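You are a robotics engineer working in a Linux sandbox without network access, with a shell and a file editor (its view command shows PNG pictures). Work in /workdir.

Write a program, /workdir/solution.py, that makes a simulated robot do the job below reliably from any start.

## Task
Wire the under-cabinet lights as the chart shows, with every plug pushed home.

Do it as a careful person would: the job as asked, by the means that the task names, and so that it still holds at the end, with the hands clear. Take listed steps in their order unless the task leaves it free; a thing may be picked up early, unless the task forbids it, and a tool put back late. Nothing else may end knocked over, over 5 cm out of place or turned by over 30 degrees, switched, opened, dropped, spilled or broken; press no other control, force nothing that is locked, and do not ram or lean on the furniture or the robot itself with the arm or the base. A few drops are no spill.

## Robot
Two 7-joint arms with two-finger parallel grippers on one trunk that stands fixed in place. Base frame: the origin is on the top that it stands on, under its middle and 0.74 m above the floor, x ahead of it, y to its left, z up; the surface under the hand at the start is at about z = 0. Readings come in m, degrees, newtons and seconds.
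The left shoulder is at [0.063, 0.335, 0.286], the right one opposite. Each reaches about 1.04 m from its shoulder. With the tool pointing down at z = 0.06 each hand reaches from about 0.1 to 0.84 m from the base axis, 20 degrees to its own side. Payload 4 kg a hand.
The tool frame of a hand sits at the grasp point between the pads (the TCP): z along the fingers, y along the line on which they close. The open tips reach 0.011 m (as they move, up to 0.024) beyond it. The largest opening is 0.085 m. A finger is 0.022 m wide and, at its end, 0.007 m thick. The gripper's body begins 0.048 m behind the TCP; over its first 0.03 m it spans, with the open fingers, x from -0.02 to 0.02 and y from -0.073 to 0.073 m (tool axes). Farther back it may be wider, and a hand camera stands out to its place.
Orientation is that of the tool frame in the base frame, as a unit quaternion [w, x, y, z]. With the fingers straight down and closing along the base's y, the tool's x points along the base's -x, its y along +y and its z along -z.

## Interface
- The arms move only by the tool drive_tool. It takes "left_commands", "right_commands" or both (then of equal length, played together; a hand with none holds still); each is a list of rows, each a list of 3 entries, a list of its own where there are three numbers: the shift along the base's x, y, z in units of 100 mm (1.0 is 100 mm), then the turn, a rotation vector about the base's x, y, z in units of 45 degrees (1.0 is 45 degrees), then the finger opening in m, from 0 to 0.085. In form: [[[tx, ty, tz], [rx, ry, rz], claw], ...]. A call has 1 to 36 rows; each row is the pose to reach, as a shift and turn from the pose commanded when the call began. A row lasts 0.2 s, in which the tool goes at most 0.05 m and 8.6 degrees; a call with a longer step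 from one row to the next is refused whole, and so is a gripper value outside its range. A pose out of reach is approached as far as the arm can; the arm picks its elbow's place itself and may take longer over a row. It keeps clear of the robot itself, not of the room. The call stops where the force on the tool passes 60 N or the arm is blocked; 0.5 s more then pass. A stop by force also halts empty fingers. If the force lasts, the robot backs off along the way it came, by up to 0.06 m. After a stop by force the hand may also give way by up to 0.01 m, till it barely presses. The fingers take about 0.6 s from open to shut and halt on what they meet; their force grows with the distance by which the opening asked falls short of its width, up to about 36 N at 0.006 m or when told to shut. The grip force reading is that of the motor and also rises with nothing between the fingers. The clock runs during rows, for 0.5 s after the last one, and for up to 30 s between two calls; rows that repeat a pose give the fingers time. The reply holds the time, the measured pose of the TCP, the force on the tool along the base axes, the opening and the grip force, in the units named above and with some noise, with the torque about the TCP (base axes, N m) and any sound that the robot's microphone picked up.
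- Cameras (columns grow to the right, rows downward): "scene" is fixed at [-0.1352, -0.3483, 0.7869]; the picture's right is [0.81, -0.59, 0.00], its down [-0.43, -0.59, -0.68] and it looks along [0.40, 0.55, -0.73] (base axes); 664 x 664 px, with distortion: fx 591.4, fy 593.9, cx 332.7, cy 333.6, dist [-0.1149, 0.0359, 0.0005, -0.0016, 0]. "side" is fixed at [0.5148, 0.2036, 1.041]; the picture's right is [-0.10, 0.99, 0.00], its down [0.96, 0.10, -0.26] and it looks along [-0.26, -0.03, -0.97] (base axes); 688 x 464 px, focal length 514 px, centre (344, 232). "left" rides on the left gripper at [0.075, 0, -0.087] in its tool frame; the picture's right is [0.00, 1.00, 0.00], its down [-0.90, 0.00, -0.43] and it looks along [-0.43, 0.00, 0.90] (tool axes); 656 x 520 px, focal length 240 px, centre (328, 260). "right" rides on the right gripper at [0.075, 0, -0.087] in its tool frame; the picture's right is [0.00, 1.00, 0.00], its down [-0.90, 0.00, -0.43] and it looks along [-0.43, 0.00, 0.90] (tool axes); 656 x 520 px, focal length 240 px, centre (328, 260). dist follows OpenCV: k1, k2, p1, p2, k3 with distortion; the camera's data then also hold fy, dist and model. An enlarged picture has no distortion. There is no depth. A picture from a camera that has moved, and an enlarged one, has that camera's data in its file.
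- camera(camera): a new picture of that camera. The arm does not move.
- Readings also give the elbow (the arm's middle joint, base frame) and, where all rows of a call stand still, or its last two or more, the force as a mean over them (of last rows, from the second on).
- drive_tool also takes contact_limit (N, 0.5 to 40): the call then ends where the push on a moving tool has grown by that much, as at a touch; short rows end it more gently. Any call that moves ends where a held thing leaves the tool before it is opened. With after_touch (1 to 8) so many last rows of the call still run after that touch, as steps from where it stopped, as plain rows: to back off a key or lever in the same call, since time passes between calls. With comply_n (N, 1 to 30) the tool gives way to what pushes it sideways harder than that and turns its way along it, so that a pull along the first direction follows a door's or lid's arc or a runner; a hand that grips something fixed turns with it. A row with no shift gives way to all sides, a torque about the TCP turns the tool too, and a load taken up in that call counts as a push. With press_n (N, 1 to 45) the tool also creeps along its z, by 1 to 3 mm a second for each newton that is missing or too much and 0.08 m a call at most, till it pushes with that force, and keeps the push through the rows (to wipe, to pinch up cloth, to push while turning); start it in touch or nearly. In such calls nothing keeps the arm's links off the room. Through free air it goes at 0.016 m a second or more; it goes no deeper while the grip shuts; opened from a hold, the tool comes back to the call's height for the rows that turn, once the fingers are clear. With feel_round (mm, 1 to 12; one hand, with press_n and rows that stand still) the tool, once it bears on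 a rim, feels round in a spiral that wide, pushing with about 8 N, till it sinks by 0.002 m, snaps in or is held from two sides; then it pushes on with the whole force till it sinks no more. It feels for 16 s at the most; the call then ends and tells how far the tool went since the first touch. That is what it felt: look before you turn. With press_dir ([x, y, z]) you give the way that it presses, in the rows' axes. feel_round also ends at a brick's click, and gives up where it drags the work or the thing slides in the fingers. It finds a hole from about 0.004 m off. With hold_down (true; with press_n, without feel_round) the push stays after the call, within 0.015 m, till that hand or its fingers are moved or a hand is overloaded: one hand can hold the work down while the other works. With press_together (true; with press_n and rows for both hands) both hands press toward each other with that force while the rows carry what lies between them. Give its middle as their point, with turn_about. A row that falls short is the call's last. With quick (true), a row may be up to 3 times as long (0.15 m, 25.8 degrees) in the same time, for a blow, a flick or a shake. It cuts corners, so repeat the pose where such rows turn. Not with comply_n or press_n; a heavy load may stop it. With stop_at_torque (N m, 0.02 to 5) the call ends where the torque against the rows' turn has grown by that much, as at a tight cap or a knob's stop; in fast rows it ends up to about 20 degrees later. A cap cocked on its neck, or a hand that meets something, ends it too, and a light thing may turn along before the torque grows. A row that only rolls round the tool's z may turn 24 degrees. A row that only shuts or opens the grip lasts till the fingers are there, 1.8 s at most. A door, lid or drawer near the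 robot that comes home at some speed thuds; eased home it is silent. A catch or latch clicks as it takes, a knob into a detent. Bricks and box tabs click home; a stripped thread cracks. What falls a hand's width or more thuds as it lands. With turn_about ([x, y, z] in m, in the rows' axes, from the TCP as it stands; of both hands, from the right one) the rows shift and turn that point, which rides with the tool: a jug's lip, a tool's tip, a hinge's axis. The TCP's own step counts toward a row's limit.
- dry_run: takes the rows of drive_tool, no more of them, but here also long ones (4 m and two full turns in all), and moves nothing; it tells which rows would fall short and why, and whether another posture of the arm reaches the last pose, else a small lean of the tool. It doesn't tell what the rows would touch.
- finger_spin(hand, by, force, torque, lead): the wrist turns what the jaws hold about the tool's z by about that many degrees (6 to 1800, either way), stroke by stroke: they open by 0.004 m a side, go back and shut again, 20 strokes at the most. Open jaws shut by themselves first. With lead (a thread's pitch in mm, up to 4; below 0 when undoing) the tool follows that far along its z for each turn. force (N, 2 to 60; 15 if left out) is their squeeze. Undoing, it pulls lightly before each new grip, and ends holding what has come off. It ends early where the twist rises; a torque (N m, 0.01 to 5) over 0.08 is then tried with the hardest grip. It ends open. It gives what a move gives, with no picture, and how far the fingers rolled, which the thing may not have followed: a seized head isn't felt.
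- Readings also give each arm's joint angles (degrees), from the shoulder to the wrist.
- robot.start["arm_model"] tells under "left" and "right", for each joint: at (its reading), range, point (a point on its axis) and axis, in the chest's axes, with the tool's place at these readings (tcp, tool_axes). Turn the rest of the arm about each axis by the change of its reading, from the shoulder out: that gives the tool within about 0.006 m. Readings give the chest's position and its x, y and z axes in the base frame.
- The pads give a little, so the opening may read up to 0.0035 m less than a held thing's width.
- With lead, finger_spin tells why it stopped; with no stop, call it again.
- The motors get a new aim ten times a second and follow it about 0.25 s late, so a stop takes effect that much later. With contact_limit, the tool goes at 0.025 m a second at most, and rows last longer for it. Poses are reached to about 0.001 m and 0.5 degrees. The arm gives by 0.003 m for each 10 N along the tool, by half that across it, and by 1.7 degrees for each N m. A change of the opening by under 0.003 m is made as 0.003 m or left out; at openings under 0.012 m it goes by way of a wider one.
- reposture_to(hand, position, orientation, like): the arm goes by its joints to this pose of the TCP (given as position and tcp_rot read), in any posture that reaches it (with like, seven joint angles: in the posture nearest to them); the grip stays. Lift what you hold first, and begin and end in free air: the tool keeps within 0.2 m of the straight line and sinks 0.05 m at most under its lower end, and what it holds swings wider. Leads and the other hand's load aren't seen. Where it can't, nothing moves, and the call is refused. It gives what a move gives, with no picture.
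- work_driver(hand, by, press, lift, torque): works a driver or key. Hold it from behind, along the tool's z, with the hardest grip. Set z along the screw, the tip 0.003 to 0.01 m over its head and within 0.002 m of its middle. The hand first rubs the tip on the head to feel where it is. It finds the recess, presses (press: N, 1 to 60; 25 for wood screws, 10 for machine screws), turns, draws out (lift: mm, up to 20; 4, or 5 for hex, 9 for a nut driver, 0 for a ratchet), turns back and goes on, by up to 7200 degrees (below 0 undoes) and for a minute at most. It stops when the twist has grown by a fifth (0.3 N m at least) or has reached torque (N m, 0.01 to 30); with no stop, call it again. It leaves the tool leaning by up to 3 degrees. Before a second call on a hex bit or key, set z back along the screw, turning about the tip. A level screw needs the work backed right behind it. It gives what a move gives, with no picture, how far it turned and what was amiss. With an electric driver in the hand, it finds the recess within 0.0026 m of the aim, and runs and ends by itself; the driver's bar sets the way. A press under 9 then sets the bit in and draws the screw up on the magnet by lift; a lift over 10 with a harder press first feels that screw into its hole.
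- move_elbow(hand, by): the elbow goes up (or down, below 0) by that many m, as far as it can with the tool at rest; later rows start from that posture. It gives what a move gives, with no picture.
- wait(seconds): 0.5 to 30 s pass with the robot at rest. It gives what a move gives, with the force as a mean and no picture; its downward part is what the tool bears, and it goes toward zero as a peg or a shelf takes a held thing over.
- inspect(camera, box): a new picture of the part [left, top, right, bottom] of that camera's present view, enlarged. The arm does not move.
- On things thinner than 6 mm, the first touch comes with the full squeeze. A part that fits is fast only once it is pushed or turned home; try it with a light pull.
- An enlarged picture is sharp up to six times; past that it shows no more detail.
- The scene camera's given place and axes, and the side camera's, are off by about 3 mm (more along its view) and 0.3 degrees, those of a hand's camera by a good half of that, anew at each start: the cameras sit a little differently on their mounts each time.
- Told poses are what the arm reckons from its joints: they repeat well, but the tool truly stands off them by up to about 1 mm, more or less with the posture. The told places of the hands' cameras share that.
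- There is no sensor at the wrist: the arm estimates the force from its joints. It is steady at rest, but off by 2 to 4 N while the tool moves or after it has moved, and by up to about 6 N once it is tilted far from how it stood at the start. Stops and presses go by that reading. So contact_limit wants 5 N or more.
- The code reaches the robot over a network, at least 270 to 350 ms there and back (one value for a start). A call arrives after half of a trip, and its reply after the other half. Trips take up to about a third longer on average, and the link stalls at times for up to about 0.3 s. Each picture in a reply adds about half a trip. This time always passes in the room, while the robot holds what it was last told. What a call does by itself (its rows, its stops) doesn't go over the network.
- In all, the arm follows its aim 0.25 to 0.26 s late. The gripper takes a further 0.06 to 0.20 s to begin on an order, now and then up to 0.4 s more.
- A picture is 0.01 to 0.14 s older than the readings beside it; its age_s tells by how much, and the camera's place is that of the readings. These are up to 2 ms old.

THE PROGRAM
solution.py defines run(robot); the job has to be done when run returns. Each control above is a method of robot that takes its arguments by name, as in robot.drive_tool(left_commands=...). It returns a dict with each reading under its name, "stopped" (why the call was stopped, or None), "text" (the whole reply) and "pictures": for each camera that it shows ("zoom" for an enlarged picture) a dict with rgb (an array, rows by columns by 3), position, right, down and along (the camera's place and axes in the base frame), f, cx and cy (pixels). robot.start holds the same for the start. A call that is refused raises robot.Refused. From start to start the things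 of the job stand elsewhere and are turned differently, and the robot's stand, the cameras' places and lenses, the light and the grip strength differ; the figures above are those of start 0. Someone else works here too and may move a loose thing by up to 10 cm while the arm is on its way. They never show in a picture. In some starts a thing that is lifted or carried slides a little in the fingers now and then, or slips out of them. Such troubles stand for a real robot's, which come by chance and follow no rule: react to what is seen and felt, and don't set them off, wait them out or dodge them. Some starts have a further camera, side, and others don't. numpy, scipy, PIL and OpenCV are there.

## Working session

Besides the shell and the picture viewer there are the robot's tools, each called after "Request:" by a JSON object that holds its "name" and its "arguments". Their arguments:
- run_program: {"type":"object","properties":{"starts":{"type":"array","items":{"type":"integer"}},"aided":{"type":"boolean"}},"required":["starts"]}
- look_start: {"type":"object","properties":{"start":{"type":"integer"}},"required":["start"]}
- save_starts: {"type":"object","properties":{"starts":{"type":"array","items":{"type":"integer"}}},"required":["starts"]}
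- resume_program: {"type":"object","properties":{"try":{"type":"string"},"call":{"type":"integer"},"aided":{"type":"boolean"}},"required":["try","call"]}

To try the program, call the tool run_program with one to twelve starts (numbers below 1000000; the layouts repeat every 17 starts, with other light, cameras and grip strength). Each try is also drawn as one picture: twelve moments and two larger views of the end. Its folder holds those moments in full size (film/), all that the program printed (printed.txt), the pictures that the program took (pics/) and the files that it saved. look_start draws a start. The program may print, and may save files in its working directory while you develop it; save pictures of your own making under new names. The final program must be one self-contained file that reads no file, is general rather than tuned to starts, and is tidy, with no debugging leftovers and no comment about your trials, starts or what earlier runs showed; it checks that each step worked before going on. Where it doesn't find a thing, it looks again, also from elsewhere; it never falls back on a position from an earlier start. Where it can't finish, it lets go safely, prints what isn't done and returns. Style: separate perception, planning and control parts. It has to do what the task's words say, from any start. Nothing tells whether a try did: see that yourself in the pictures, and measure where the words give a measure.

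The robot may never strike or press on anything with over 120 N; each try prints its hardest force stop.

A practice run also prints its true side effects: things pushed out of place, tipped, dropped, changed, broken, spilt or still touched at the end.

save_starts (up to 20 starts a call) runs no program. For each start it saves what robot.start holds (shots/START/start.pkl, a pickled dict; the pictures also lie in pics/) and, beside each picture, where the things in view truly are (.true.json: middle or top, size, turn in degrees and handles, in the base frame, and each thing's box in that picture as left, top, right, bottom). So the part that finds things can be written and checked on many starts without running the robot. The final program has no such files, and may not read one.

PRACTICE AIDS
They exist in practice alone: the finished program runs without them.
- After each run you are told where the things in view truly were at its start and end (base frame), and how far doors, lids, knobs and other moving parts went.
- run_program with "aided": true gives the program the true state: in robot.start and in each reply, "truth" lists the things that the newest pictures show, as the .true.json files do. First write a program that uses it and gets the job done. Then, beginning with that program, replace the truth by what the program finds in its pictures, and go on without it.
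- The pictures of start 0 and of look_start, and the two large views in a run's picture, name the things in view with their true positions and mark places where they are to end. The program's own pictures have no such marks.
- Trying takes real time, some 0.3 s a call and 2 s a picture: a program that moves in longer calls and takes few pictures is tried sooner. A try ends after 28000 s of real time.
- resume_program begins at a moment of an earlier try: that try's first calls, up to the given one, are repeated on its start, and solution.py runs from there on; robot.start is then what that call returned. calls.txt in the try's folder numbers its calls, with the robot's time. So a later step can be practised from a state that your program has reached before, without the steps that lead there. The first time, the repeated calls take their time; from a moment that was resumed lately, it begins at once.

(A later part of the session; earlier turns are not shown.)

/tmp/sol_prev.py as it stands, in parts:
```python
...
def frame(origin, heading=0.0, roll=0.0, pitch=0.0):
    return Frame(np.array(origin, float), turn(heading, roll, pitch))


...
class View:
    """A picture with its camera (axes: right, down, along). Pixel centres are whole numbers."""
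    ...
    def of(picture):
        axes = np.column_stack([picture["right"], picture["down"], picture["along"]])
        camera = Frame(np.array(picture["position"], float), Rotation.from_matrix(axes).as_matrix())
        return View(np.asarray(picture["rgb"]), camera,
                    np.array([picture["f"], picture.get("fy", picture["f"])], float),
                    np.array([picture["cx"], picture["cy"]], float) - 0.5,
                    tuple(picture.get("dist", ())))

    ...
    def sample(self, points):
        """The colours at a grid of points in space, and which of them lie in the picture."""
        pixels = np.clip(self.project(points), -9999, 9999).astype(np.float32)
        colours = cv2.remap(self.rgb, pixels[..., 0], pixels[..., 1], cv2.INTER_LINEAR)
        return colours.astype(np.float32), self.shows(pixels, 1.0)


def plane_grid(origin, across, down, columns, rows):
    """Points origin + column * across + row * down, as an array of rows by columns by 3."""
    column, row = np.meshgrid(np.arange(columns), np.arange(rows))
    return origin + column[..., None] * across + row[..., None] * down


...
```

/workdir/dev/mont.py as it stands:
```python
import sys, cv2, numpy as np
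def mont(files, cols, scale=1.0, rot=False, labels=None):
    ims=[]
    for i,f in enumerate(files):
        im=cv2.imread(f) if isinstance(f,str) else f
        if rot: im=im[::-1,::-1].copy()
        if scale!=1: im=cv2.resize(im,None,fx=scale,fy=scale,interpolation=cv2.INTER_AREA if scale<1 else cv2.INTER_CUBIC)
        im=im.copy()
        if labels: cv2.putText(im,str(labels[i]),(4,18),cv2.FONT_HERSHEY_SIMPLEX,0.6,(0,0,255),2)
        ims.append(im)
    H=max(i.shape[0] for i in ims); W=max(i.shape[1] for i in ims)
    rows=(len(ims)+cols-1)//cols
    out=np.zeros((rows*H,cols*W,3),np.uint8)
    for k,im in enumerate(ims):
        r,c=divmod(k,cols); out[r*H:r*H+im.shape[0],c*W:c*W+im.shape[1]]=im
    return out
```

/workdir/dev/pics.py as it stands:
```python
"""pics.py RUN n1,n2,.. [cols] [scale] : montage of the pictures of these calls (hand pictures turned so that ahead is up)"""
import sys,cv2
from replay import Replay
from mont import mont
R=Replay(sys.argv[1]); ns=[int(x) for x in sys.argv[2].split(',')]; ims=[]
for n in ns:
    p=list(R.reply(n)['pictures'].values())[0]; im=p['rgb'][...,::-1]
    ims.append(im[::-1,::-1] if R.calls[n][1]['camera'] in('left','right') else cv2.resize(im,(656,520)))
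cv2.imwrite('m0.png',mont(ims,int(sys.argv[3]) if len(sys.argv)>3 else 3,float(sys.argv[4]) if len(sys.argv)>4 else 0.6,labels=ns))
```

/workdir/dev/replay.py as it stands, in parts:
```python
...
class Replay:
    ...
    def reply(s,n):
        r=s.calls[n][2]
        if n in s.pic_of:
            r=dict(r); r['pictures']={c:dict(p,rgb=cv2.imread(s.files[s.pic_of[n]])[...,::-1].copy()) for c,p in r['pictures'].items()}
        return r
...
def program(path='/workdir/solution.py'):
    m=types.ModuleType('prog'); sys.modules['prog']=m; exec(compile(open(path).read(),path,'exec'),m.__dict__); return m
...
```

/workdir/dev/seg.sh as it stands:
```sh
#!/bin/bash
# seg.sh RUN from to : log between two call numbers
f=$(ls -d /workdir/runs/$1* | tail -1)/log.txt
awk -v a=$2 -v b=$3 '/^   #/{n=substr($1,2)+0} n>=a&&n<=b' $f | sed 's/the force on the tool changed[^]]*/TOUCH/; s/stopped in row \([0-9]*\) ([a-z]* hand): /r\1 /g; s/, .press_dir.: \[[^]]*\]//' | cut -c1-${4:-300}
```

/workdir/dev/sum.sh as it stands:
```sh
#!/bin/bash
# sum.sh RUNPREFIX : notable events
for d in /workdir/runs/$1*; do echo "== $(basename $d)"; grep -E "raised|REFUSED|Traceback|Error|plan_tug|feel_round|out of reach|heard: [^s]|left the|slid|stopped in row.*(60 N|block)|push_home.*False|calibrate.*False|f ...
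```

Request:
{"name": "run_program", "arguments": {"starts": [6122,6125,6126,6127,6129,6130,6131,6133,6134,6136]}}

```text
start 6122: the program ran to its end; ended at 509 s after 236 calls; force stops 0; side effects: none; picture: runs/027_start6122/film.png
truly, at the start (base frame, m): black link lead middle [0.218, 0.321, 0.002]; black plug middle [0.328, 0.343, 0.006], turned -93.0 degrees; black plug middle [0.324, 0.287, 0.006], turned -93.0 degrees; black link lead middle [0.183, 0.02, 0.002]; black plug middle [0.272, 0.087, 0.006], turned -67.0 degrees; black plug middle [0.293, 0.036, 0.006], turned -67.0 degrees; white link lead middle [0.218, -0.156, 0.006]; white plug middle [0.321, -0.094, 0.006], turned -75.0 degrees; white plug middle [0.336, -0.148, 0.006], turned -75.0 degrees; white link lead middle [0.163, -0.151, 0.002]; white plug middle [0.273, -0.171, 0.006], turned -115.0 degrees; white plug middle [0.249, -0.222, 0.006], turned -115.0 degrees; white link lead middle [0.233, -0.333, 0.002]; white plug middle [0.338, -0.296, 0.006], turned -85.0 degrees; white plug middle [0.343, -0.352, 0.006], turned -85.0 degrees; wiring chart middle [0.625, 0.0, 0.133], turned -92.0 degrees
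truly, at the end (base frame, m): black link lead middle [0.266, 0.225, 0.014]; black plug middle [0.374, 0.27, 0.031], turned -90.0 degrees; black plug middle [0.374, 0.189, 0.031], turned -89.0 degrees; black link lead middle [0.267, 0.061, 0.013]; black plug middle [0.374, 0.151, 0.031], turned -90.0 degrees; black plug middle [0.373, -0.033, 0.031], turned -90.0 degrees; white link lead middle [0.264, -0.052, 0.015]; white plug middle [0.374, 0.055, 0.031], turned -90.0 degrees; white plug middle [0.373, -0.147, 0.031], turned -91.0 degrees; white link lead middle [0.267, -0.162, 0.013]; white plug middle [0.374, -0.071, 0.031], turned -90.0 degrees; white plug middle [0.373, -0.25, 0.031], turned -91.0 degrees; white link lead middle [0.274, -0.231, 0.016]; white plug middle [0.373, -0.109, 0.031], turned -90.0 degrees; white plug middle [0.374, -0.365, 0.031], turned -91.0 degrees

start 6125: the program ran to its end; ended at 578 s after 264 calls; force stops 0; side effects: none; picture: runs/027_start6125/film.png
truly, at the start (base frame, m): black link lead middle [0.248, 0.377, 0.002]; black plug middle [0.357, 0.351, 0.006], turned -118.0 degrees; black plug middle [0.331, 0.301, 0.006], turned -118.0 degrees; black link lead middle [0.278, 0.143, 0.002]; black plug middle [0.383, 0.105, 0.006], turned -124.0 degrees; black plug middle [0.352, 0.059, 0.006], turned -124.0 degrees; white link lead middle [0.222, -0.056, 0.002]; white plug middle [0.333, -0.042, 0.006], turned -97.0 degrees; white plug middle [0.326, -0.097, 0.006], turned -97.0 degrees; white link lead middle [0.247, -0.118, 0.004]; white plug middle [0.365, -0.15, 0.006], turned -120.0 degrees; white plug middle [0.337, -0.199, 0.006], turned -120.0 degrees; white link lead middle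 [0.207, -0.311, 0.002]; white plug middle [0.318, -0.298, 0.006], turned -98.0 degrees; white plug middle [0.31, -0.354, 0.006], turned -98.0 degrees; wiring chart middle [0.668, 0.046, 0.133], turned -88.0 degrees
truly, at the end (base frame, m): black link lead middle [0.316, 0.224, 0.013]; black plug middle [0.424, 0.27, 0.031], turned -89.0 degrees; black plug middle [0.423, 0.189, 0.031], turned -90.0 degrees; black link lead middle [0.317, 0.059, 0.012]; black plug middle [0.424, 0.151, 0.031], turned -90.0 degrees; black plug middle [0.424, -0.033, 0.031], turned -91.0 degrees; white link lead middle [0.319, -0.048, 0.013]; white plug middle [0.424, 0.055, 0.031], turned -90.0 degrees; white plug middle [0.424, -0.147, 0.031], turned -91.0 degrees; white link lead middle [0.338, -0.163, 0.018]; white plug middle [0.424, -0.071, 0.031], turned 90.0 degrees; white plug middle [0.424, -0.25, 0.031], turned 90.0 degrees; white link lead middle [0.324, -0.232, 0.016]; white plug middle [0.424, -0.109, 0.031], turned -90.0 degrees; white plug middle [0.423, -0.365, 0.031], turned -91.0 degrees

start 6126: the program ran to its end; ended at 659 s after 287 calls; force stops 0; side effects: none; picture: runs/027_start6126/film.png
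truly, at the start (base frame, m): black link lead middle [0.214, 0.219, 0.002]; black plug middle [0.324, 0.238, 0.006], turned -95.0 degrees; black plug middle [0.319, 0.182, 0.006], turned -95.0 degrees; black link lead middle [0.272, 0.109, 0.002]; black plug middle [0.386, 0.141, 0.006], turned -108.0 degrees; black plug middle [0.368, 0.087, 0.006], turned -108.0 degrees; white link lead middle [0.263, -0.214, 0.003]; white plug middle [0.332, -0.125, 0.006], turned -56.0 degrees; white plug middle [0.365, -0.171, 0.006], turned -53.0 degrees; white link lead middle [0.274, -0.226, 0.002]; white plug middle [0.388, -0.256, 0.006], turned -120.0 degrees; white plug middle [0.345, -0.302, 0.006], turned -115.0 degrees; white link lead middle [0.257, -0.446, 0.002]; white plug middle [0.357, -0.396, 0.006], turned -78.0 degrees; white plug middle [0.368, -0.451, 0.006], turned -78.0 degrees; wiring chart middle [0.666, -0.1, 0.133], turned -92.0 degrees
truly, at the end (base frame, m): black link lead middle [0.319, 0.189, 0.011]; black plug middle [0.423, 0.22, 0.031], turned -90.0 degrees; black plug middle [0.423, 0.139, 0.03], turned -90.0 degrees; black link lead middle [0.318, -0.007, 0.012]; black plug middle [0.424, 0.101, 0.031], turned -90.0 degrees; black plug middle [0.424, -0.083, 0.031], turned -91.0 degrees; white link lead middle [0.319, -0.095, 0.013]; white plug middle [0.424, 0.005, 0.031], turned -90.0 degrees; white plug middle [0.424, -0.197, 0.031], turned -91.0 degrees; white link lead middle [0.318, -0.208, 0.013]; white plug middle [0.424, -0.121, 0.031], turned -90.0 degrees; white plug middle [0.424, -0.3, 0.031], turned -90.0 degrees; white link lead middle [0.324, -0.29, 0.013]; white plug middle [0.423, -0.159, 0.031], turned -90.0 degrees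; white plug middle [0.424, -0.415, 0.031], turned -90.0 degrees

start 6127: the program ran to its end; ended at 597 s after 259 calls; force stops 0; side effects: none; picture: runs/027_start6127/film.png
truly, at the start (base frame, m): black link lead middle [0.205, 0.377, 0.002]; black plug middle [0.308, 0.42, 0.006], turned -82.0 degrees; black plug middle [0.316, 0.365, 0.006], turned -82.0 degrees; black link lead middle [0.2, 0.224, 0.002]; black plug middle [0.3, 0.273, 0.006], turned -79.0 degrees; black plug middle [0.312, 0.218, 0.006], turned -79.0 degrees; white link lead middle [0.18, 0.046, 0.002]; white plug middle [0.284, 0.086, 0.006], turned -83.0 degrees; white plug middle [0.291, 0.031, 0.006], turned -83.0 degrees; white link lead middle [0.195, -0.134, 0.002]; white plug middle [0.28, -0.062, 0.006], turned -64.0 degrees; white plug middle [0.304, -0.113, 0.006], turned -64.0 degrees; white link lead middle [0.218, -0.321, 0.002]; white plug middle [0.299, -0.244, 0.006], turned -61.0 degrees; white plug middle [0.326, -0.293, 0.006], turned -61.0 degrees; wiring chart middle [0.619, 0.059, 0.133], turned -92.0 degrees
truly, at the end (base frame, m): black link lead middle [0.267, 0.328, 0.011]; black plug middle [0.374, 0.37, 0.031], turned -90.0 degrees; black plug middle [0.374, 0.289, 0.031], turned -89.0 degrees; black link lead middle [0.267, 0.156, 0.013]; black plug middle [0.374, 0.251, 0.031], turned -90.0 degrees; black plug middle [0.374, 0.067, 0.031], turned -90.0 degrees; white link lead middle [0.269, 0.061, 0.011]; white plug middle [0.374, 0.155, 0.031], turned -90.0 degrees; white plug middle [0.374, -0.047, 0.031], turned -90.0 degrees; white link lead middle [0.267, -0.059, 0.012]; white plug middle [0.374, 0.029,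 0.031], turned -90.0 degrees; white plug middle [0.374, -0.15, 0.031], turned -91.0 degrees; white link lead middle [0.274, -0.134, 0.013]; white plug middle [0.374, -0.009, 0.031], turned -89.0 degrees; white plug middle [0.374, -0.265, 0.031], turned -91.0 degrees

start 6129: the program ran to its end; ended at 827 s after 364 calls; force stops 0; side effects: none; picture: runs/027_start6129/film.png
truly, at the start (base frame, m): black link lead middle [0.305, -0.205, 0.002]; black plug middle [0.258, -0.104, 0.006], turned 10.0 degrees; black plug middle [0.314, -0.094, 0.006], turned 10.0 degrees; black link lead middle [0.356, -0.082, 0.002]; black plug middle [0.381, 0.027, 0.006], turned -28.0 degrees; black plug middle [0.43, 0.001, 0.006], turned -28.0 degrees; white link lead middle [0.575, -0.07, 0.002]; white plug middle [0.523, 0.029, 0.006], turned 13.0 degrees; white plug middle [0.578, 0.041, 0.006], turned 12.0 degrees; white link lead middle [0.647, -0.097, 0.004]; white plug middle [0.66, 0.014, 0.006], turned -21.0 degrees; white plug middle [0.712, -0.006, 0.006], turned -21.0 degrees; white link lead middle [0.963, -0.094, 0.002]; white plug middle [0.919, 0.009, 0.006], turned 8.0 degrees; white plug middle [0.974, 0.017, 0.006], turned 8.0 degrees; wiring chart middle [0.562, 0.33, 0.133], turned -1.0 degrees
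truly, at the end (base frame, m): black link lead middle [0.322, -0.034, 0.012]; black plug middle [0.28, 0.073, 0.031], turned 0.0 degrees; black plug middle [0.361, 0.073, 0.031], turned 0.0 degrees; black link lead middle [0.502, -0.034, 0.012]; black plug middle [0.399, 0.073, 0.031], turned 1.0 degrees; black plug middle [0.583, 0.073, 0.031], turned 0.0 degrees; white link lead middle [0.598, -0.027, 0.012]; white plug middle [0.495, 0.073, 0.031], turned 0.0 degrees; white plug middle [0.697, 0.074, 0.031], turned -1.0 degrees; white link lead middle [0.712, -0.029, 0.013]; white plug middle [0.621, 0.073, 0.031], turned 1.0 degrees; white plug middle [0.8, 0.074, 0.031], turned -1.0 degrees; white link lead middle [0.782, -0.026, 0.015]; white plug middle [0.659, 0.073, 0.031], turned 0.0 degrees; white plug middle [0.915, 0.074, 0.031], turned 0.0 degrees; wiring chart middle [0.562, 0.33, 0.133], turned -1.0 degrees

start 6130: the program ran to its end; ended at 626 s after 276 calls; force stops 0; side effects: none; picture: runs/027_start6130/film.png
truly, at the start (base frame, m): black link lead middle [0.35, -0.152, 0.002]; black plug middle [0.283, -0.063, 0.006], turned 23.0 degrees; black plug middle [0.334, -0.041, 0.006], turned 23.0 degrees; black link lead middle [0.533, -0.125, 0.003]; black plug middle [0.443, -0.057, 0.006], turned 44.0 degrees; black plug middle [0.488, -0.023, 0.006], turned 34.0 degrees; white link lead middle [0.533, -0.114, 0.004]; white plug middle [0.552, -0.004, 0.006], turned -28.0 degrees; white plug middle [0.604, -0.027, 0.006], turned -25.0 degrees; white link lead middle [0.656, -0.189, 0.002]; white plug middle [0.635, -0.079, 0.006], turned -3.0 degrees; white plug middle [0.691, -0.083, 0.006], turned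 -3.0 degrees; white link lead middle [0.836, -0.198, 0.002]; white plug middle [0.864, -0.09, 0.006], turned -30.0 degrees; white plug middle [0.913, -0.117, 0.006], turned -30.0 degrees; wiring chart middle [0.572, 0.329, 0.133], turned -1.0 degrees
truly, at the end (base frame, m): black link lead middle [0.324, -0.034, 0.012]; black plug middle [0.28, 0.074, 0.031], turned -1.0 degrees; black plug middle [0.361, 0.074, 0.031], turned 0.0 degrees; black link lead middle [0.489, -0.032, 0.012]; black plug middle [0.399, 0.074, 0.031], turned 1.0 degrees; black plug middle [0.583, 0.073, 0.031], turned 0.0 degrees; white link lead middle [0.607, -0.037, 0.012]; white plug middle [0.495, 0.073, 0.031], turned 2.0 degrees; white plug middle [0.697, 0.073, 0.031], turned -2.0 degrees; white link lead middle [0.718, -0.033, 0.014]; white plug middle [0.621, 0.074, 0.031], turned 0.0 degrees; white plug middle [0.8, 0.074, 0.031], turned -1.0 degrees; white link lead middle [0.782, -0.026, 0.018]; white plug middle [0.659, 0.073, 0.031], turned 0.0 degrees; white plug middle [0.914, 0.073, 0.032], turned 0.0 degrees; wiring chart middle [0.572, 0.329, 0.133], turned -1.0 degrees

start 6131: the program ran to its end; ended at 697 s after 312 calls; force stops 0; side effects: none; picture: runs/027_start6131/film.png
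truly, at the start (base frame, m): black link lead middle [0.279, -0.168, 0.002]; black plug middle [0.266, -0.057, 0.006], turned -8.0 degrees; black plug middle [0.322, -0.065, 0.006], turned -8.0 degrees; black link lead middle [0.412, -0.117, 0.002]; black plug middle [0.417, -0.006, 0.006], turned -17.0 degrees; black plug middle [0.47, -0.023, 0.006], turned -17.0 degrees; white link lead middle [0.604, -0.082, 0.003]; white plug middle [0.607, 0.021, 0.006], turned -4.0 degrees; white plug middle [0.663, 0.017, 0.006], turned -4.0 degrees; white link lead middle [0.659, -0.15, 0.003]; white plug middle [0.682, -0.041, 0.006], turned -26.0 degrees; white plug middle [0.732, -0.066, 0.006], turned -26.0 degrees; white link lead middle [0.929, -0.214, 0.002]; white plug middle [0.884, -0.112, 0.006], turned 9.0 degrees; white plug middle [0.94, -0.103, 0.006], turned 9.0 degrees; wiring chart middle [0.558, 0.321, 0.133], turned 1.0 degrees
truly, at the end (base frame, m): black link lead middle [0.324, -0.034, 0.012]; black plug middle [0.28, 0.074, 0.031], turned 0.0 degrees; black plug middle [0.361, 0.074, 0.031], turned 0.0 degrees; black link lead middle [0.453, -0.025, 0.014]; black plug middle [0.399, 0.074, 0.031], turned 0.0 degrees; black plug middle [0.583, 0.074, 0.031], turned -1.0 degrees; white link lead middle [0.585, -0.03, 0.012]; white plug middle [0.495, 0.074, 0.031], turned 0.0 degrees; white plug middle [0.697, 0.074, 0.031], turned -1.0 degrees; white link lead middle [0.71, -0.032, 0.012]; white plug middle [0.621, 0.073, 0.031], turned 0.0 degrees; white plug middle [0.8, 0.074, 0.031], turned -1.0 degrees; white link lead middle [0.782, -0.026, 0.017]; white plug middle [0.659, 0.074, 0.031], turned 0.0 degrees; white plug middle [0.915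, 0.074, 0.031], turned -1.0 degrees; wiring chart middle [0.558, 0.321, 0.133], turned 1.0 degrees

start 6133: the program ran to its end; ended at 607 s after 269 calls; force stops 0; side effects: none; picture: runs/027_start6133/film.png
truly, at the start (base frame, m): black link lead middle [0.283, 0.35, 0.002]; black plug middle [0.352, 0.437, 0.006], turned -53.0 degrees; black plug middle [0.386, 0.392, 0.006], turned -53.0 degrees; black link lead middle [0.279, 0.3, 0.004]; black plug middle [0.381, 0.255, 0.006], turned -130.0 degrees; black plug middle [0.346, 0.21, 0.006], turned -126.0 degrees; white link lead middle [0.22, 0.023, 0.002]; white plug middle [0.331, 0.034, 0.006], turned -99.0 degrees; white plug middle [0.323, -0.021, 0.006], turned -99.0 degrees; white link lead middle [0.24, -0.125, 0.002]; white plug middle [0.338, -0.072, 0.006], turned -76.0 degrees; white plug middle [0.351, -0.127, 0.006], turned -76.0 degrees; white link lead middle [0.213, -0.291, 0.002]; white plug middle [0.322, -0.268, 0.006], turned -93.0 degrees; white plug middle [0.32, -0.324, 0.006], turned -93.0 degrees; wiring chart middle [0.677, 0.027, 0.133], turned -87.0 degrees
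truly, at the end (base frame, m): black link lead middle [0.316, 0.33, 0.012]; black plug middle [0.424, 0.37, 0.031], turned -90.0 degrees; black plug middle [0.424, 0.289, 0.031], turned -90.0 degrees; black link lead middle [0.316, 0.158, 0.013]; black plug middle [0.424, 0.251, 0.031], turned -90.0 degrees; black plug middle [0.424, 0.067, 0.031], turned -90.0 degrees; white link lead middle [0.319, 0.053, 0.013]; white plug middle [0.424, 0.155, 0.031], turned -89.0 degrees; white plug middle [0.423, -0.047, 0.031], turned -91.0 degrees; white link lead middle [0.318, -0.062, 0.012]; white plug middle [0.424, 0.029, 0.031], turned -90.0 degrees; white plug middle [0.424, -0.15, 0.031], turned -90.0 degrees; white link lead middle [0.324, -0.139, 0.014]; white plug middle [0.424, -0.009, 0.031], turned -90.0 degrees; white plug middle [0.424, -0.265, 0.031], turned -91.0 degrees

start 6134: the program ran to its end; ended at 570 s after 255 calls; force stops 0; side effects: none; picture: runs/027_start6134/film.png
truly, at the start (base frame, m): black link lead middle [0.255, 0.429, 0.002]; black plug middle [0.366, 0.436, 0.006], turned -101.0 degrees; black plug middle [0.355, 0.381, 0.006], turned -101.0 degrees; black link lead middle [0.274, 0.242, 0.002]; black plug middle [0.365, 0.306, 0.006], turned -70.0 degrees; black plug middle [0.384, 0.254, 0.006], turned -70.0 degrees; white link lead middle [0.219, 0.09, 0.002]; white plug middle [0.328, 0.111, 0.006], turned -94.0 degrees; white plug middle [0.324, 0.055, 0.006], turned -94.0 degrees; white link lead middle [0.274, -0.141, 0.004]; white plug middle [0.356, -0.07, 0.006], turned -57.0 degrees; white plug middle [0.387, -0.117, 0.006], turned -57.0 degrees; white link lead middle [0.236,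 -0.183, 0.002]; white plug middle [0.348, -0.181, 0.006], turned -104.0 degrees; white plug middle [0.335, -0.235, 0.006], turned -104.0 degrees; wiring chart middle [0.667, 0.134, 0.133], turned -92.0 degrees
truly, at the end (base frame, m): black link lead middle [0.316, 0.377, 0.014]; black plug middle [0.424, 0.42, 0.031], turned -90.0 degrees; black plug middle [0.424, 0.339, 0.031], turned -90.0 degrees; black link lead middle [0.318, 0.209, 0.012]; black plug middle [0.424, 0.301, 0.031], turned -90.0 degrees; black plug middle [0.424, 0.117, 0.031], turned -90.0 degrees; white link lead middle [0.319, 0.101, 0.013]; white plug middle [0.424, 0.205, 0.031], turned -90.0 degrees; white plug middle [0.424, 0.003, 0.031], turned -91.0 degrees; white link lead middle [0.316, -0.002, 0.013]; white plug middle [0.424, 0.079, 0.031], turned -90.0 degrees; white plug middle [0.423, -0.1, 0.032], turned -90.0 degrees; white link lead middle [0.324, -0.089, 0.014]; white plug middle [0.423, 0.041, 0.031], turned -89.0 degrees; white plug middle [0.424, -0.215, 0.031], turned -91.0 degrees

start 6136: the program ran to its end; ended at 606 s after 269 calls; force stops 0; side effects: none; picture: runs/027_start6136/film.png
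truly, at the start (base frame, m): black link lead middle [0.22, 0.371, 0.002]; black plug middle [0.33, 0.349, 0.006], turned -116.0 degrees; black plug middle [0.306, 0.299, 0.006], turned -116.0 degrees; black link lead middle [0.205, 0.095, 0.002]; black plug middle [0.298, 0.156, 0.006], turned -72.0 degrees; black plug middle [0.316, 0.103, 0.006], turned -72.0 degrees; white link lead middle [0.185, -0.066, 0.002]; white plug middle [0.294, -0.043, 0.006], turned -93.0 degrees; white plug middle [0.292, -0.099, 0.006], turned -93.0 degrees; white link lead middle [0.221, -0.215, 0.002]; white plug middle [0.332, -0.22, 0.006], turned -107.0 degrees; white plug middle [0.316, -0.274, 0.006], turned -107.0 degrees; white link lead middle [0.227, -0.443, 0.002]; white plug middle [0.327, -0.392, 0.006], turned -77.0 degrees; white plug middle [0.339, -0.447, 0.006], turned -77.0 degrees; wiring chart middle [0.634, -0.02, 0.133], turned -91.0 degrees
truly, at the end (base frame, m): black link lead middle [0.266, 0.225, 0.014]; black plug middle [0.374, 0.27, 0.031], turned -90.0 degrees; black plug middle [0.373, 0.189, 0.031], turned -90.0 degrees; black link lead middle [0.267, 0.054, 0.013]; black plug middle [0.373, 0.151, 0.031], turned -90.0 degrees; black plug middle [0.374, -0.033, 0.031], turned -90.0 degrees; white link lead middle [0.269, -0.048, 0.013]; white plug middle [0.374, 0.055, 0.031], turned -90.0 degrees; white plug middle [0.374, -0.147, 0.031], turned -91.0 degrees; white link lead middle [0.267, -0.158, 0.013]; white plug middle [0.373, -0.071, 0.031], turned -89.0 degrees; white plug middle [0.374, -0.25, 0.031], turned -91.0 degrees; white link lead middle [0.274, -0.24, 0.013]; white plug middle [0.374, -0.109, 0.031], turned -90.0 degrees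; white plug middle [0.374, -0.365, 0.031], turned -90.0 degrees
```

```bash
cd /workdir && dev/sum.sh 027 170 | grep -v "^is_touched" | cut -c1-170; cat runs/027*/printed.txt; for r in runs/027*; do echo -n "$(basename $r): "; grep seated_gap $r/log.txt | sed 's/.*\] //; s/ match.*//' | tr '\n' ' '; echo; done
```

```text
== 027_start6122
plan_tug [0.4s] w[ 0.282 -0.157]h13 left at [ 0.2082 -0.1548  0.0018] h-10 pitch -20 open 0.016 shift [-0.0676 -0.0181  0.    ] cost 2.0
snaps: 24 14 24 14 24 24 24 14 24 24  min certainty: 9 9 9 
== 027_start6125
rest_pose [0.0s] NOTE rest
recover [0.0s] NOTE False [-44.3, 24.9, 1.0, 95.3, -0.4, 60.1, 105.2]
plan_tug [0.4s] w[ 0.328 -0.041]h-6 right at [ 0.2671 -0.024   0.0018] h-29 pitch 0 open 0.016 shift [-0.09  0.    0.  ] cost 2.5
pull raised Setback('the fingers did not get the cord')
plan_tug [0.4s] w[ 0.33  -0.034]h21 right at [ 0.2797 -0.0446  0.0018] h-15 pitch 0 open 0.016 shift [-0.0869  0.0233  0.    ] cost 1.7
plan_relay [0.1s] NOTE w[ 0.249 -0.012]h49 right flip 180 pitch 0 to [0.3317 0.0266 0.    ] h-0
snaps: 24 24 24 24 24 24 24 14 14 24  min certainty: 8 8 22 
== 027_start6126
rest_pose [0.0s] NOTE rest
recover [0.0s] NOTE False [-44.9, 25.0, 0.4, 95.3, -0.4, 59.9, 75.3]
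plan_tug [0.4s] b[0.315 0.182]h-5 right at [0.2089 0.1608 0.0018] h-21 pitch -20 open 0.016 shift [0.095  0.1645 0.    ] cost 4.3
plan_tug [0.4s] b[0.374 0.256]h-56 right at [0.351  0.2902 0.0018] h-27 pitch 0 open 0.016 shift [-0.0676 -0.0181  0.    ] cost 1.0
plan_tug [0.4s] w[ 0.329 -0.128]h32 left at [ 0.2461 -0.1422  0.0018] h5 pitch 0 open 0.016 shift [-0.0311  0.1159  0.    ] cost 2.6
plan_tug [0.4s] w[ 0.284 -0.096]h8 left at [ 0.2428 -0.1007  0.0018] h-14 pitch 0 open 0.016 shift [-0.0495  0.0495  0.    ] cost 1.2
snaps: 24 14 24 24 24 24 14 14 24 24  min certainty: 5 5 21 
== 027_start6127
plan_tug [0.4s] b[0.299 0.27 ]h32 left at [0.2299 0.2404 0.0018] h196 pitch 20 open 0.016 shift [-0.   -0.12  0.  ] cost 3.8
pull raised Setback('the fingers did not get the cord')
plan_tug [0.3s] b[0.296 0.269]h47 left at [0.2571 0.2366 0.0018] h194 pitch 20 open 0.016 shift [-0.045  -0.0779  0.    ] cost 3.9
fit_held_plug [0.0s] match 0.94 0.98 moved [-0.3937 -0.4414  1.5884] [ 0.1 -0.1  4.7]  NOTE slid
snaps: 24 24 24 24 14 24 24 24 24 24  min certainty: 7 7 24 
== 027_start6129
plan_tug [0.3s] w[0.577 0.036]h102 left at [ 0.6395 -0.0517  0.0018] h102 pitch 0 open 0.016 shift [-0.2078 -0.12    0.    ] cost 4.0
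plan_tug [0.4s] w[ 0.432 -0.041]h79 left at [ 0.4535 -0.1585  0.0018] h78 pitch 0 open 0.016 shift [0.1645 0.095  0.    ] cost 4.3
plan_tug [0.4s] w[ 0.511 -0.032]h139 left at [ 0.6197 -0.0869  0.0018] h49 pitch 0 open 0.016 shift [-0.2318 -0.0621  0.    ] cost 7.5
pull raised Setback('the fingers would catch another cord as well')
plan_tug [0.4s] w[ 0.511 -0.031]h138 left at [ 0.5557 -0.056   0.0018] h-197 pitch 0 open 0.022 shift [-0.0311 -0.1159  0.    ] cost 10.9
pull raised Setback('the fingers would catch another cord as well')
plan_tug [0.4s] w[ 0.511 -0.031]h138 left at [ 0.5858 -0.0968  0.0018] h4 pitch 0 open 0.016 shift [-0.24  0.    0.  ] cost 27.1
plan_tug [0.1s] w[0.375 0.004]h90 left at [ 0.4006 -0.0075  0.0018] h-145 pitch 0 open 0.016 shift [0.15 0.   0.  ] cost 15.0
pull raised Setback('the fingers did not get the cord')
plan_tug [0.0s] none
plan_step [0.0s] NOTE no step; 1 options
plan_step [0.0s] NOTE no step; 0 options
plan_tug [0.3s] w[0.375 0.005]h91 left at [ 0.4054 -0.1052  0.0018] h32 pitch 0 open 0.016 shift [ 0.1835 -0.0492  0.    ] cost 6.5
plan_tug [0.4s] w[ 0.5   -0.089]h173 left at [ 0.5421 -0.0922  0.0018] h-164 pitch 0 open 0.016 shift [-0.2318 -0.0621  0.    ] cost 16.9
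pull raised Setback('the fingers would catch another cord as well')
plan_tug [0.4s] w[ 0.5   -0.088]h173 left at [ 0.6057 -0.0717  0.0018] h131 pitch 0 open 0.016 shift [-0.2318  0.0621  0.    ] cost 30.3
pull raised Setback('the fingers did not get the cord')
plan_tug [0.4s] w[ 0.499 -0.087]h174 left at [ 0.603  -0.1048  0.0018] h48 pitch 0 open 0.016 shift [-0.3  0.   0. ] cost 36.1
   #233 t519.1 l 9  [ 0.4289 -0.0519  0.3005] [89.  -0.  -0.5] F [0.3, -0.4, -0.3] w 0.0851 j7 38.2 ['heard: thud']
fit_held_plug [0.2s] match 1.00 0.94 moved [-2.4189  0.1189  4.1341] [-0.1 -0.2 -4. ]  NOTE slid
plan_tug [0.3s] w[ 0.585 -0.068]h16 left at [ 0.5322 -0.1021  0.0018] h60 pitch 0 open 0.016 shift [-0.0636 -0.0636  0.    ] cost 2.5
plan_relay [0.1s] NOTE none
plan_relay [0.1s] NOTE none
plan_tug [0.4s] w[0.92  0.005]h97 right at [ 0.9128 -0.0554  0.0018] h212 pitch -35 open 0.022 shift [-0.2078 -0.12    0.    ] cost 17.6
plan_tug [0.4s] w[0.975 0.013]h95 right at [ 0.9343 -0.1538  0.0018] h171 pitch -35 open 0.016 shift [-0.3  0.   0. ] cost 62.7
   #351 t801.9 r 8 {'press_n': 32, 'comply_n': 3} [0.9004 0.0549 0.0485] [ 89.3 -39.2  26.5] F [-0.8, -0.5, -1.7] w 0.0121 j7 -76.1 ['r8 the arm was blocked; the commande
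snaps: 24 24 24 14 24 14 24 14 24 24  min certainty: 1 1 1 
== 027_start6130
plan_tug [0.3s] w[ 0.598 -0.034]h46 left at [ 0.5695 -0.0875  0.0018] h90 pitch 0 open 0.016 shift [-0.045  -0.0779  0.    ] cost 1.8
plan_tug [0.3s] w[ 0.637 -0.06 ]h95 right at [ 0.641  -0.1014  0.0018] h84 pitch 0 open 0.016 shift [-0.   -0.07  0.  ] cost 0.9
plan_relay [0.0s] NOTE w[ 0.901 -0.114]h-2 right flip 180 pitch -30 to [ 0.6735 -0.1382  0.    ] h90
plan_tug [0.4s] w[ 0.717 -0.09 ]h29 right at [ 0.6806 -0.1109  0.0018] h236 pitch 0 open 0.016 shift [-0.035  -0.0606  0.    ] cost 1.8
   #263 t599.5 r 8 {'press_n': 32, 'comply_n': 3} [0.9    0.0595 0.0502] [ 89.6 -38.9  18.1] F [-1.7, -3.0, -1.3] w 0.0119 j7 -98.4 ['r8 the arm was blocked; the commande
snaps: 24 14 24 24 14 24 24 14 24 24  min certainty: 25 25 30 
== 027_start6131
rest_pose [0.0s] NOTE rest
recover [0.0s] NOTE False [-46.3, 25.4, -0.9, 94.6, 0.6, 59.9, -104.9]
plan_tug [0.3s] w[0.608 0.017]h85 left at [ 0.5734 -0.0435  0.0018] h38 pitch 0 open 0.016 shift [-0.1159  0.0311  0.    ] cost 11.1
pull raised Setback('the fingers did not get the cord')
plan_tug [0.3s] w[0.608 0.02 ]h82 left at [ 0.5544 -0.0572  0.0018] h36 pitch 0 open 0.022 shift [-0.1449  0.0388  0.    ] cost 13.9
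pull raised Setback('the fingers would catch another cord as well')
plan_tug [0.3s] w[0.609 0.02 ]h81 left at [ 0.5495 -0.0913  0.0018] h112 pitch 0 open 0.016 shift [-0.1061  0.1061  0.    ] cost 14.6
plan_relay [0.0s] NOTE none
plan_tug [0.3s] w[0.555 0.059]h67 left at [0.5367 0.0241 0.0018] h36 pitch 0 open 0.016 shift [-0.1039 -0.06    0.    ] cost 1.5
plan_relay [0.2s] NOTE none
plan_relay [0.2s] NOTE none
plan_tug [0.5s] w[ 0.886 -0.117]h97 right at [ 0.8904 -0.1586  0.0018] h230 pitch -35 open 0.022 shift [-0.24  0.    0.  ] cost 5.8
plan_tug [0.5s] w[ 0.941 -0.109]h97 right at [ 0.9678 -0.1657  0.0018] h164 pitch -48 open 0.022 shift [-0.2898  0.0776  0.    ] cost 17.8
plan_relay [0.0s] NOTE w[ 0.888 -0.124]h-2 right flip 180 pitch -30 to [ 0.6725 -0.1387  0.    ] h90
plan_tug [0.3s] w[ 0.716 -0.096]h27 right at [ 0.6788 -0.1155  0.0018] h234 pitch 0 open 0.016 shift [-0.035  -0.0606  0.    ] cost 1.8
snaps: 14 24 24 24 24 14 14 24 24 14  min certainty: 22 26 26 
== 027_start6133
plan_tug [0.5s] b[0.338 0.226]h-17 left at [0.2999 0.24   0.0018] h135 pitch 20 open 0.016 shift [-0.0606 -0.035   0.    ] cost 3.3
plan_tug [0.4s] b[0.337 0.21 ]h-6 left at [0.297  0.2138 0.0018] h201 pitch 20 open 0.016 shift [-0.0606 -0.035   0.    ] cost 1.6
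plan_tug [0.4s] b[0.346 0.255]h12 left at [0.2706 0.2483 0.0018] h186 pitch 20 open 0.016 shift [-0.06   -0.1039  0.    ] cost 2.6
pull raised Setback('the fingers did not get the cord')
plan_tug [0.3s] b[0.349 0.254]h41 left at [0.3181 0.228  0.0018] h198 pitch 20 open 0.016 shift [-0.0676 -0.0181  0.    ] cost 1.4
snaps: 24 24 14 14 14 24 14 24 24 24  min certainty: 26 26 28 
== 027_start6134
plan_tug [0.3s] w[0.325 0.112]h1 left at [0.2616 0.1216 0.0018] h159 pitch 20 open 0.016 shift [-0.0869  0.0233  0.    ] cost 2.1
pull raised Setback('the fingers did not get the cord')
plan_tug [0.3s] w[0.324 0.12 ]h25 left at [0.2753 0.1041 0.0018] h172 pitch 20 open 0.016 shift [-0.0869  0.0233  0.    ] cost 1.8
snaps: 14 24 24 24 14 14 24 24 14 24  min certainty:  16 16 
== 027_start6136
plan_tug [0.4s] b[0.297 0.15 ]h41 right at [0.2661 0.1242 0.0018] h18 pitch 0 open 0.016 shift [-0.0606 -0.035   0.    ] cost 1.0
plan_tug [0.4s] w[ 0.291 -0.043]h2 right at [ 0.1822 -0.0281  0.0018] h198 pitch 20 open 0.016 shift [-0.06   -0.1039  0.    ] cost 3.2
plan_tug [0.3s] w[ 0.32  -0.391]h-14 right at [ 0.2821 -0.3809  0.0018] h138 pitch 20 open 0.016 shift [-0.0433 -0.025   0.    ] cost 2.1
snaps: 14 14 24 24 14 24 24 24 24 24  min certainty: 23 23 25 
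027_start6122: -0.8 -0.6 -0.6 -0.6 -0.9 -0.9 -0.5 -0.7 -0.2 -0.4 
027_start6125: -1.0 -0.5 -0.2 -0.3 -0.3 -0.3 -0.5 -0.6 -0.2 -0.3 
027_start6126: -0.7 -0.8 -0.4 -0.4 -0.4 -0.4 -0.8 -0.7 -0.6 -0.0 
027_start6127: -0.4 -0.2 -0.3 -0.4 -0.3 -0.3 -0.4 -0.4 -0.1 0.1 
027_start6129: -0.4 -0.2 -0.4 -0.2 0.0 0.0 0.1 0.1 -0.0 -0.0 
027_start6130: -0.1 -0.4 -0.1 -0.1 -1.0 -0.1 -0.1 -0.2 -0.5 -0.4 
027_start6131: -0.2 -0.2 -0.7 -0.4 -0.5 -0.5 -0.4 -0.5 -0.2 -0.3 
027_start6133: -1.0 -1.0 -0.4 -0.3 -0.5 -0.5 -0.3 -0.1 -0.1 0.0 
027_start6134: -0.5 -0.2 -0.4 -0.2 -0.3 -0.1 -0.2 -0.1 -0.5 0.1 
027_start6136: -0.0 -0.1 -0.3 -0.2 -0.1 -0.5 -0.1 0.1 0.1 0.2 
```

```bash
cd /workdir/dev && python3 pics.py 027_start6125 $(grep -E "pic[0-9]+ " ../runs/027_start6125/log.txt | tail -4 | head -2 | sed 's/ *#\([0-9]*\).*/\1/' | paste -sd,) 2 1.0
```

```text
(no output)
```

View /workdir/dev/m0.png

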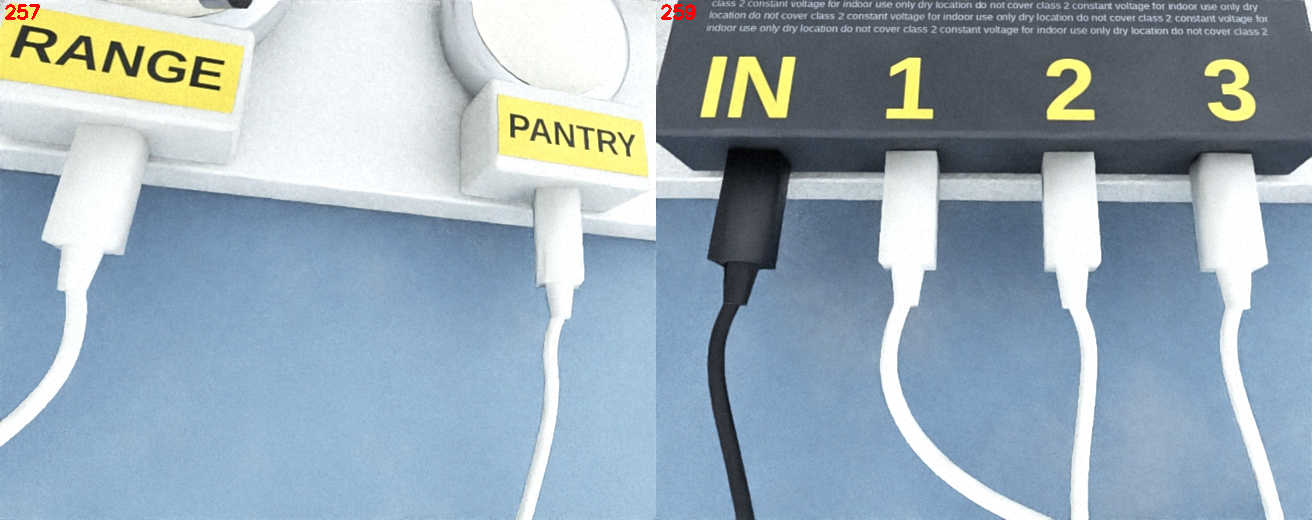

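```bash
cd /workdir && grep -E "^survey|plan_tug|raised|plan_transfer.*->|thud|pic[0-9]+ .*\[(0|286), 0" runs/027_start6129/log.txt | sed 's/inspect.*//' | cut -c1-200 | sed -n 24,75p; dev/seg.sh 027_start6129 224 234 200 | grep "#"
```

```text
plan_tug [0.3s] w[0.577 0.036]h102 left at [ 0.6395 -0.0517  0.0018] h102 pitch 0 open 0.016 shift [-0.2078 -0.12    0.    ] cost 4.0
   #134 pic32 
   #135 pic33 
survey [2.1s] y=-0.01 w[ 0.447 -0.065]h98>2 c62 | w[0.977 0.014]h97>4 c147 | w[ 0.637 -0.058]h39>0 c62 | w[ 0.432 -0.041]h79>SINK c62 | w[0.924 0.006]h87>1 c147
plan_tug [0.4s] w[ 0.432 -0.041]h79 left at [ 0.4535 -0.1585  0.0018] h78 pitch 0 open 0.016 shift [0.1645 0.095  0.    ] cost 4.3
   #147 pic35 
   #148 pic36 
survey [2.5s] y=-0.01 w[ 0.511 -0.032]h139>SINK c23 | w[ 0.539 -0.034]h67>2 c23 | w[ 0.638 -0.059]h50>1 c23 | w[0.921 0.006]h98>4 c150 | w[0.98  0.015]h87>3 c150
plan_tug [0.4s] w[ 0.511 -0.032]h139 left at [ 0.6197 -0.0869  0.0018] h49 pitch 0 open 0.016 shift [-0.2318 -0.0621  0.    ] cost 7.5
pull raised Setback('the fingers would catch another cord as well')
   #153 pic38 
   #154 pic39 
survey [2.5s] y=-0.01 w[ 0.511 -0.031]h138>SINK c41 | w[ 0.539 -0.034]h67>3 c41 | w[0.977 0.014]h97>4 c147 | w[ 0.638 -0.059]h50>1 c41 | w[0.924 0.006]h88>2 c147
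plan_tug [0.4s] w[ 0.511 -0.031]h138 left at [ 0.5557 -0.056   0.0018] h-197 pitch 0 open 0.022 shift [-0.0311 -0.1159  0.    ] cost 10.9
pull raised Setback('the fingers would catch another cord as well')
   #159 pic41 
   #160 pic42 
survey [2.5s] y=-0.01 w[0.921 0.006]h96>2 c147 | w[ 0.511 -0.031]h138>SINK c59 | w[0.976 0.014]h97>0 c147 | w[ 0.539 -0.035]h68>4 c59 | w[ 0.638 -0.059]h51>3 c59
plan_tug [0.4s] w[ 0.511 -0.031]h138 left at [ 0.5858 -0.0968  0.0018] h4 pitch 0 open 0.016 shift [-0.24  0.    0.  ] cost 27.1
   #172 pic44 
   #173 pic45 
survey [2.5s] y=-0.01 w[0.977 0.014]h95>4 c146 | w[ 0.418 -0.04 ]h46>3 c1 | w[0.375 0.004]h90>SINK c1 | w[ 0.575 -0.078]h15>1 c1 | w[0.923 0.006]h85>0 c146
plan_tug [0.1s] w[0.375 0.004]h90 left at [ 0.4006 -0.0075  0.0018] h-145 pitch 0 open 0.016 shift [0.15 0.   0.  ] cost 15.0
pull raised Setback('the fingers did not get the cord')
   #184 pic47 
   #185 pic48 
survey [2.3s] y=-0.01 w[0.374 0.004]h91>SINK c6 | w[0.977 0.014]h98>4 c148 | w[ 0.575 -0.078]h14>3 c6 | w[ 0.42  -0.037]h51>2 c6 | w[0.921 0.006]h97>1 c148
plan_tug [0.0s] none
   #187 pic49 
   #188 pic50 
survey [1.8s] y=-0.17 w[0.976 0.014]h97>1 c57 | w[0.92  0.005]h97>0 c57 | w[ 0.573 -0.079]h14>None c130 | w[ 0.418 -0.037]h50>None c49
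   #190 pic51 
   #191 pic52 
survey [2.2s] y=0.15 w[ 0.421 -0.036]h52>1 c22 | w[ 0.575 -0.078]h14>0 c22 | w[0.375 0.005]h91>SINK c22 | w[0.925 0.006]h84>None c40 | w[0.98  0.012]h-117>None c40
plan_tug [0.3s] w[0.375 0.005]h91 left at [ 0.4054 -0.1052  0.0018] h32 pitch 0 open 0.016 shift [ 0.1835 -0.0492  0.    ] cost 6.5
   #203 pic54 
   #204 pic55 
survey [2.7s] y=0.15 w[ 0.5   -0.089]h173>SINK c44 | w[ 0.532 -0.067]h62>3 c44 | w[0.922 0.006]h96>None c58 | w[ 0.577 -0.091]h49>1 c44 | w[0.978 0.011]h-120>None c58
plan_tug [0.4s] w[ 0.5   -0.089]h173 left at [ 0.5421 -0.0922  0.0018] h-164 pitch 0 open 0.016 shift [-0.2318 -0.0621  0.    ] cost 16.9
pull raised Setback('the fingers would catch another cord as well')
   #209 pic57 
   #210 pic58 
survey [2.7s] y=0.15 w[ 0.5   -0.088]h173>SINK c94 | w[0.922 0.006]h98>None c65 | w[ 0.532 -0.066]h63>3 c94 | w[ 0.577 -0.09 ]h50>2 c94 | w[0.979 0.012]h-122>None c65
plan_tug [0.4s] w[ 0.5   -0.088]h173 left at [ 0.6057 -0.0717  0.0018] h131 pitch 0 open 0.016 shift [-0.2318  0.0621  0.    ] cost 30.3
pull raised Setback('the fingers did not get the cord')
   #221 pic60 
   #222 pic61 
survey [2.7s] y=0.15 w[ 0.499 -0.087]h174>SINK c136 | w[ 0.532 -0.065]h56>3 c146 | w[0.922 0.006]h97>None c42 | w[ 0.572 -0.095]h56>1 c146 | w[0.98  0.014]h88>None c42
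plan_tug [0.4s] w[ 0.499 -0.087]h174 left at [ 0.603  -0.1048  0.0018] h48 pitch 0 open 0.016 shift [-0.3  0.   0. ] cost 36.1
   #233 t519.1 l 9  [ 0.4289 -0.0519  0.3005] [89.  -0.  -0.5] F [0.3, -0.4, -0.3] w 0.0851 j7 38.2 ['heard: thud']
   #234 pic63 
   #235 pic64 
   #224 pic62 inspect {'camera': 'left', 'box': [263, 201, 394, 305]}
   #225 t491.8 l 5  [ 0.6002 -0.1015  0.0403] [47.9 -0.3  0. ] F [1.1, -0.1, -0.6] w 0.0157 j7 84.8 
   #226 t493.2 l 3  [ 0.5996 -0.1018  0.0287] [48.4 -0.   0.1] F [-2.3, -1.5, 0.2] w 0.0157 j7 84.2 
   #227 t494.8 l 1 {'contact_limit': 6} [ 0.6003 -0.1024  0.0236] [48.4  0.3 -0.1] F [-1.4, 0.0, 0.9] w 0.0157 j7 84.6 ["r1 TOUCH]
   #228 t496.0 l 2  [ 0.6005 -0.1024  0.0236] [48.4  0.3 -0.1] F [-1.4, -0.2, 0.5] w 0.0157 j7 84.6 
   #229 t497.8 l 3  [ 0.5994 -0.1018  0.0235] [48.4  0.3 -0.1] F [-1.5, 0.1, 0.4] w 0.0016 j7 84.5 
   #230 t511.8 l 9 {'contact_limit': 12} [ 0.3026 -0.1001  0.0292] [48.7  0.2  0.5] F [4.1, 3.1, 0.8] w 0.0016 j7 50.4 
   #231 t514.8 l 3  [ 0.3045 -0.0981  0.0299] [48.9  0.1  0.8] F [0.5, -0.7, -0.3] w 0.0196 j7 50.1 
   #232 t516.5 l 4  [ 0.3023 -0.1008  0.0738] [48.7  0.2  0.4] F [3.9, 3.5, -4.2] w 0.0196 j7 52.1 
   #233 t519.1 l 9  [ 0.4289 -0.0519  0.3005] [89.  -0.  -0.5] F [0.3, -0.4, -0.3] w 0.0851 j7 38.2 ['heard: thud']
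   #234 pic63 inspect {'camera': 'left', 'box': [0, 0, 370, 293]}
```

```bash
cd /workdir/dev && python3 - <<'EOF'
import replay, cv2, numpy as np
m=replay.program(); R=replay.Replay('027_start6129')
board=m.frame([0.583,0.081,0],90); tiles=[]
for n in (122,134,147,172,203,221,234):
    ns=[k for k in R.pic_of if n-2<=k<=n+2 and R.calls[k][1].get('box',[0,1])[1]==0][:2]
    if len(ns)<2: continue
    g=m.plane_grid(np.array([0.25,0.11,0.004]),np.array([0.001,0,0]),np.array([0,-0.001,0]),500,340); im=np.zeros((340,500,3),np.uint8)
    for k in ns:
        c,s=m.View.of(R.reply(k)['pictures']['zoom']).sample(g); im[s]=c[s][:,::-1]
    cv2.putText(im,str(ns[0]),(3,16),0,0.6,(0,0,255),2); tiles.append(im)
tiles=tiles[-6:] if len(tiles)>6 and False else tiles
tiles+=[np.zeros_like(tiles[0])]*(-len(tiles)%3)
cv2.imwrite('m0.png',np.vstack([np.hstack(tiles[i:i+3]) for i in range(0,len(tiles),3)]))
EOF
```

```text
(no output)
```

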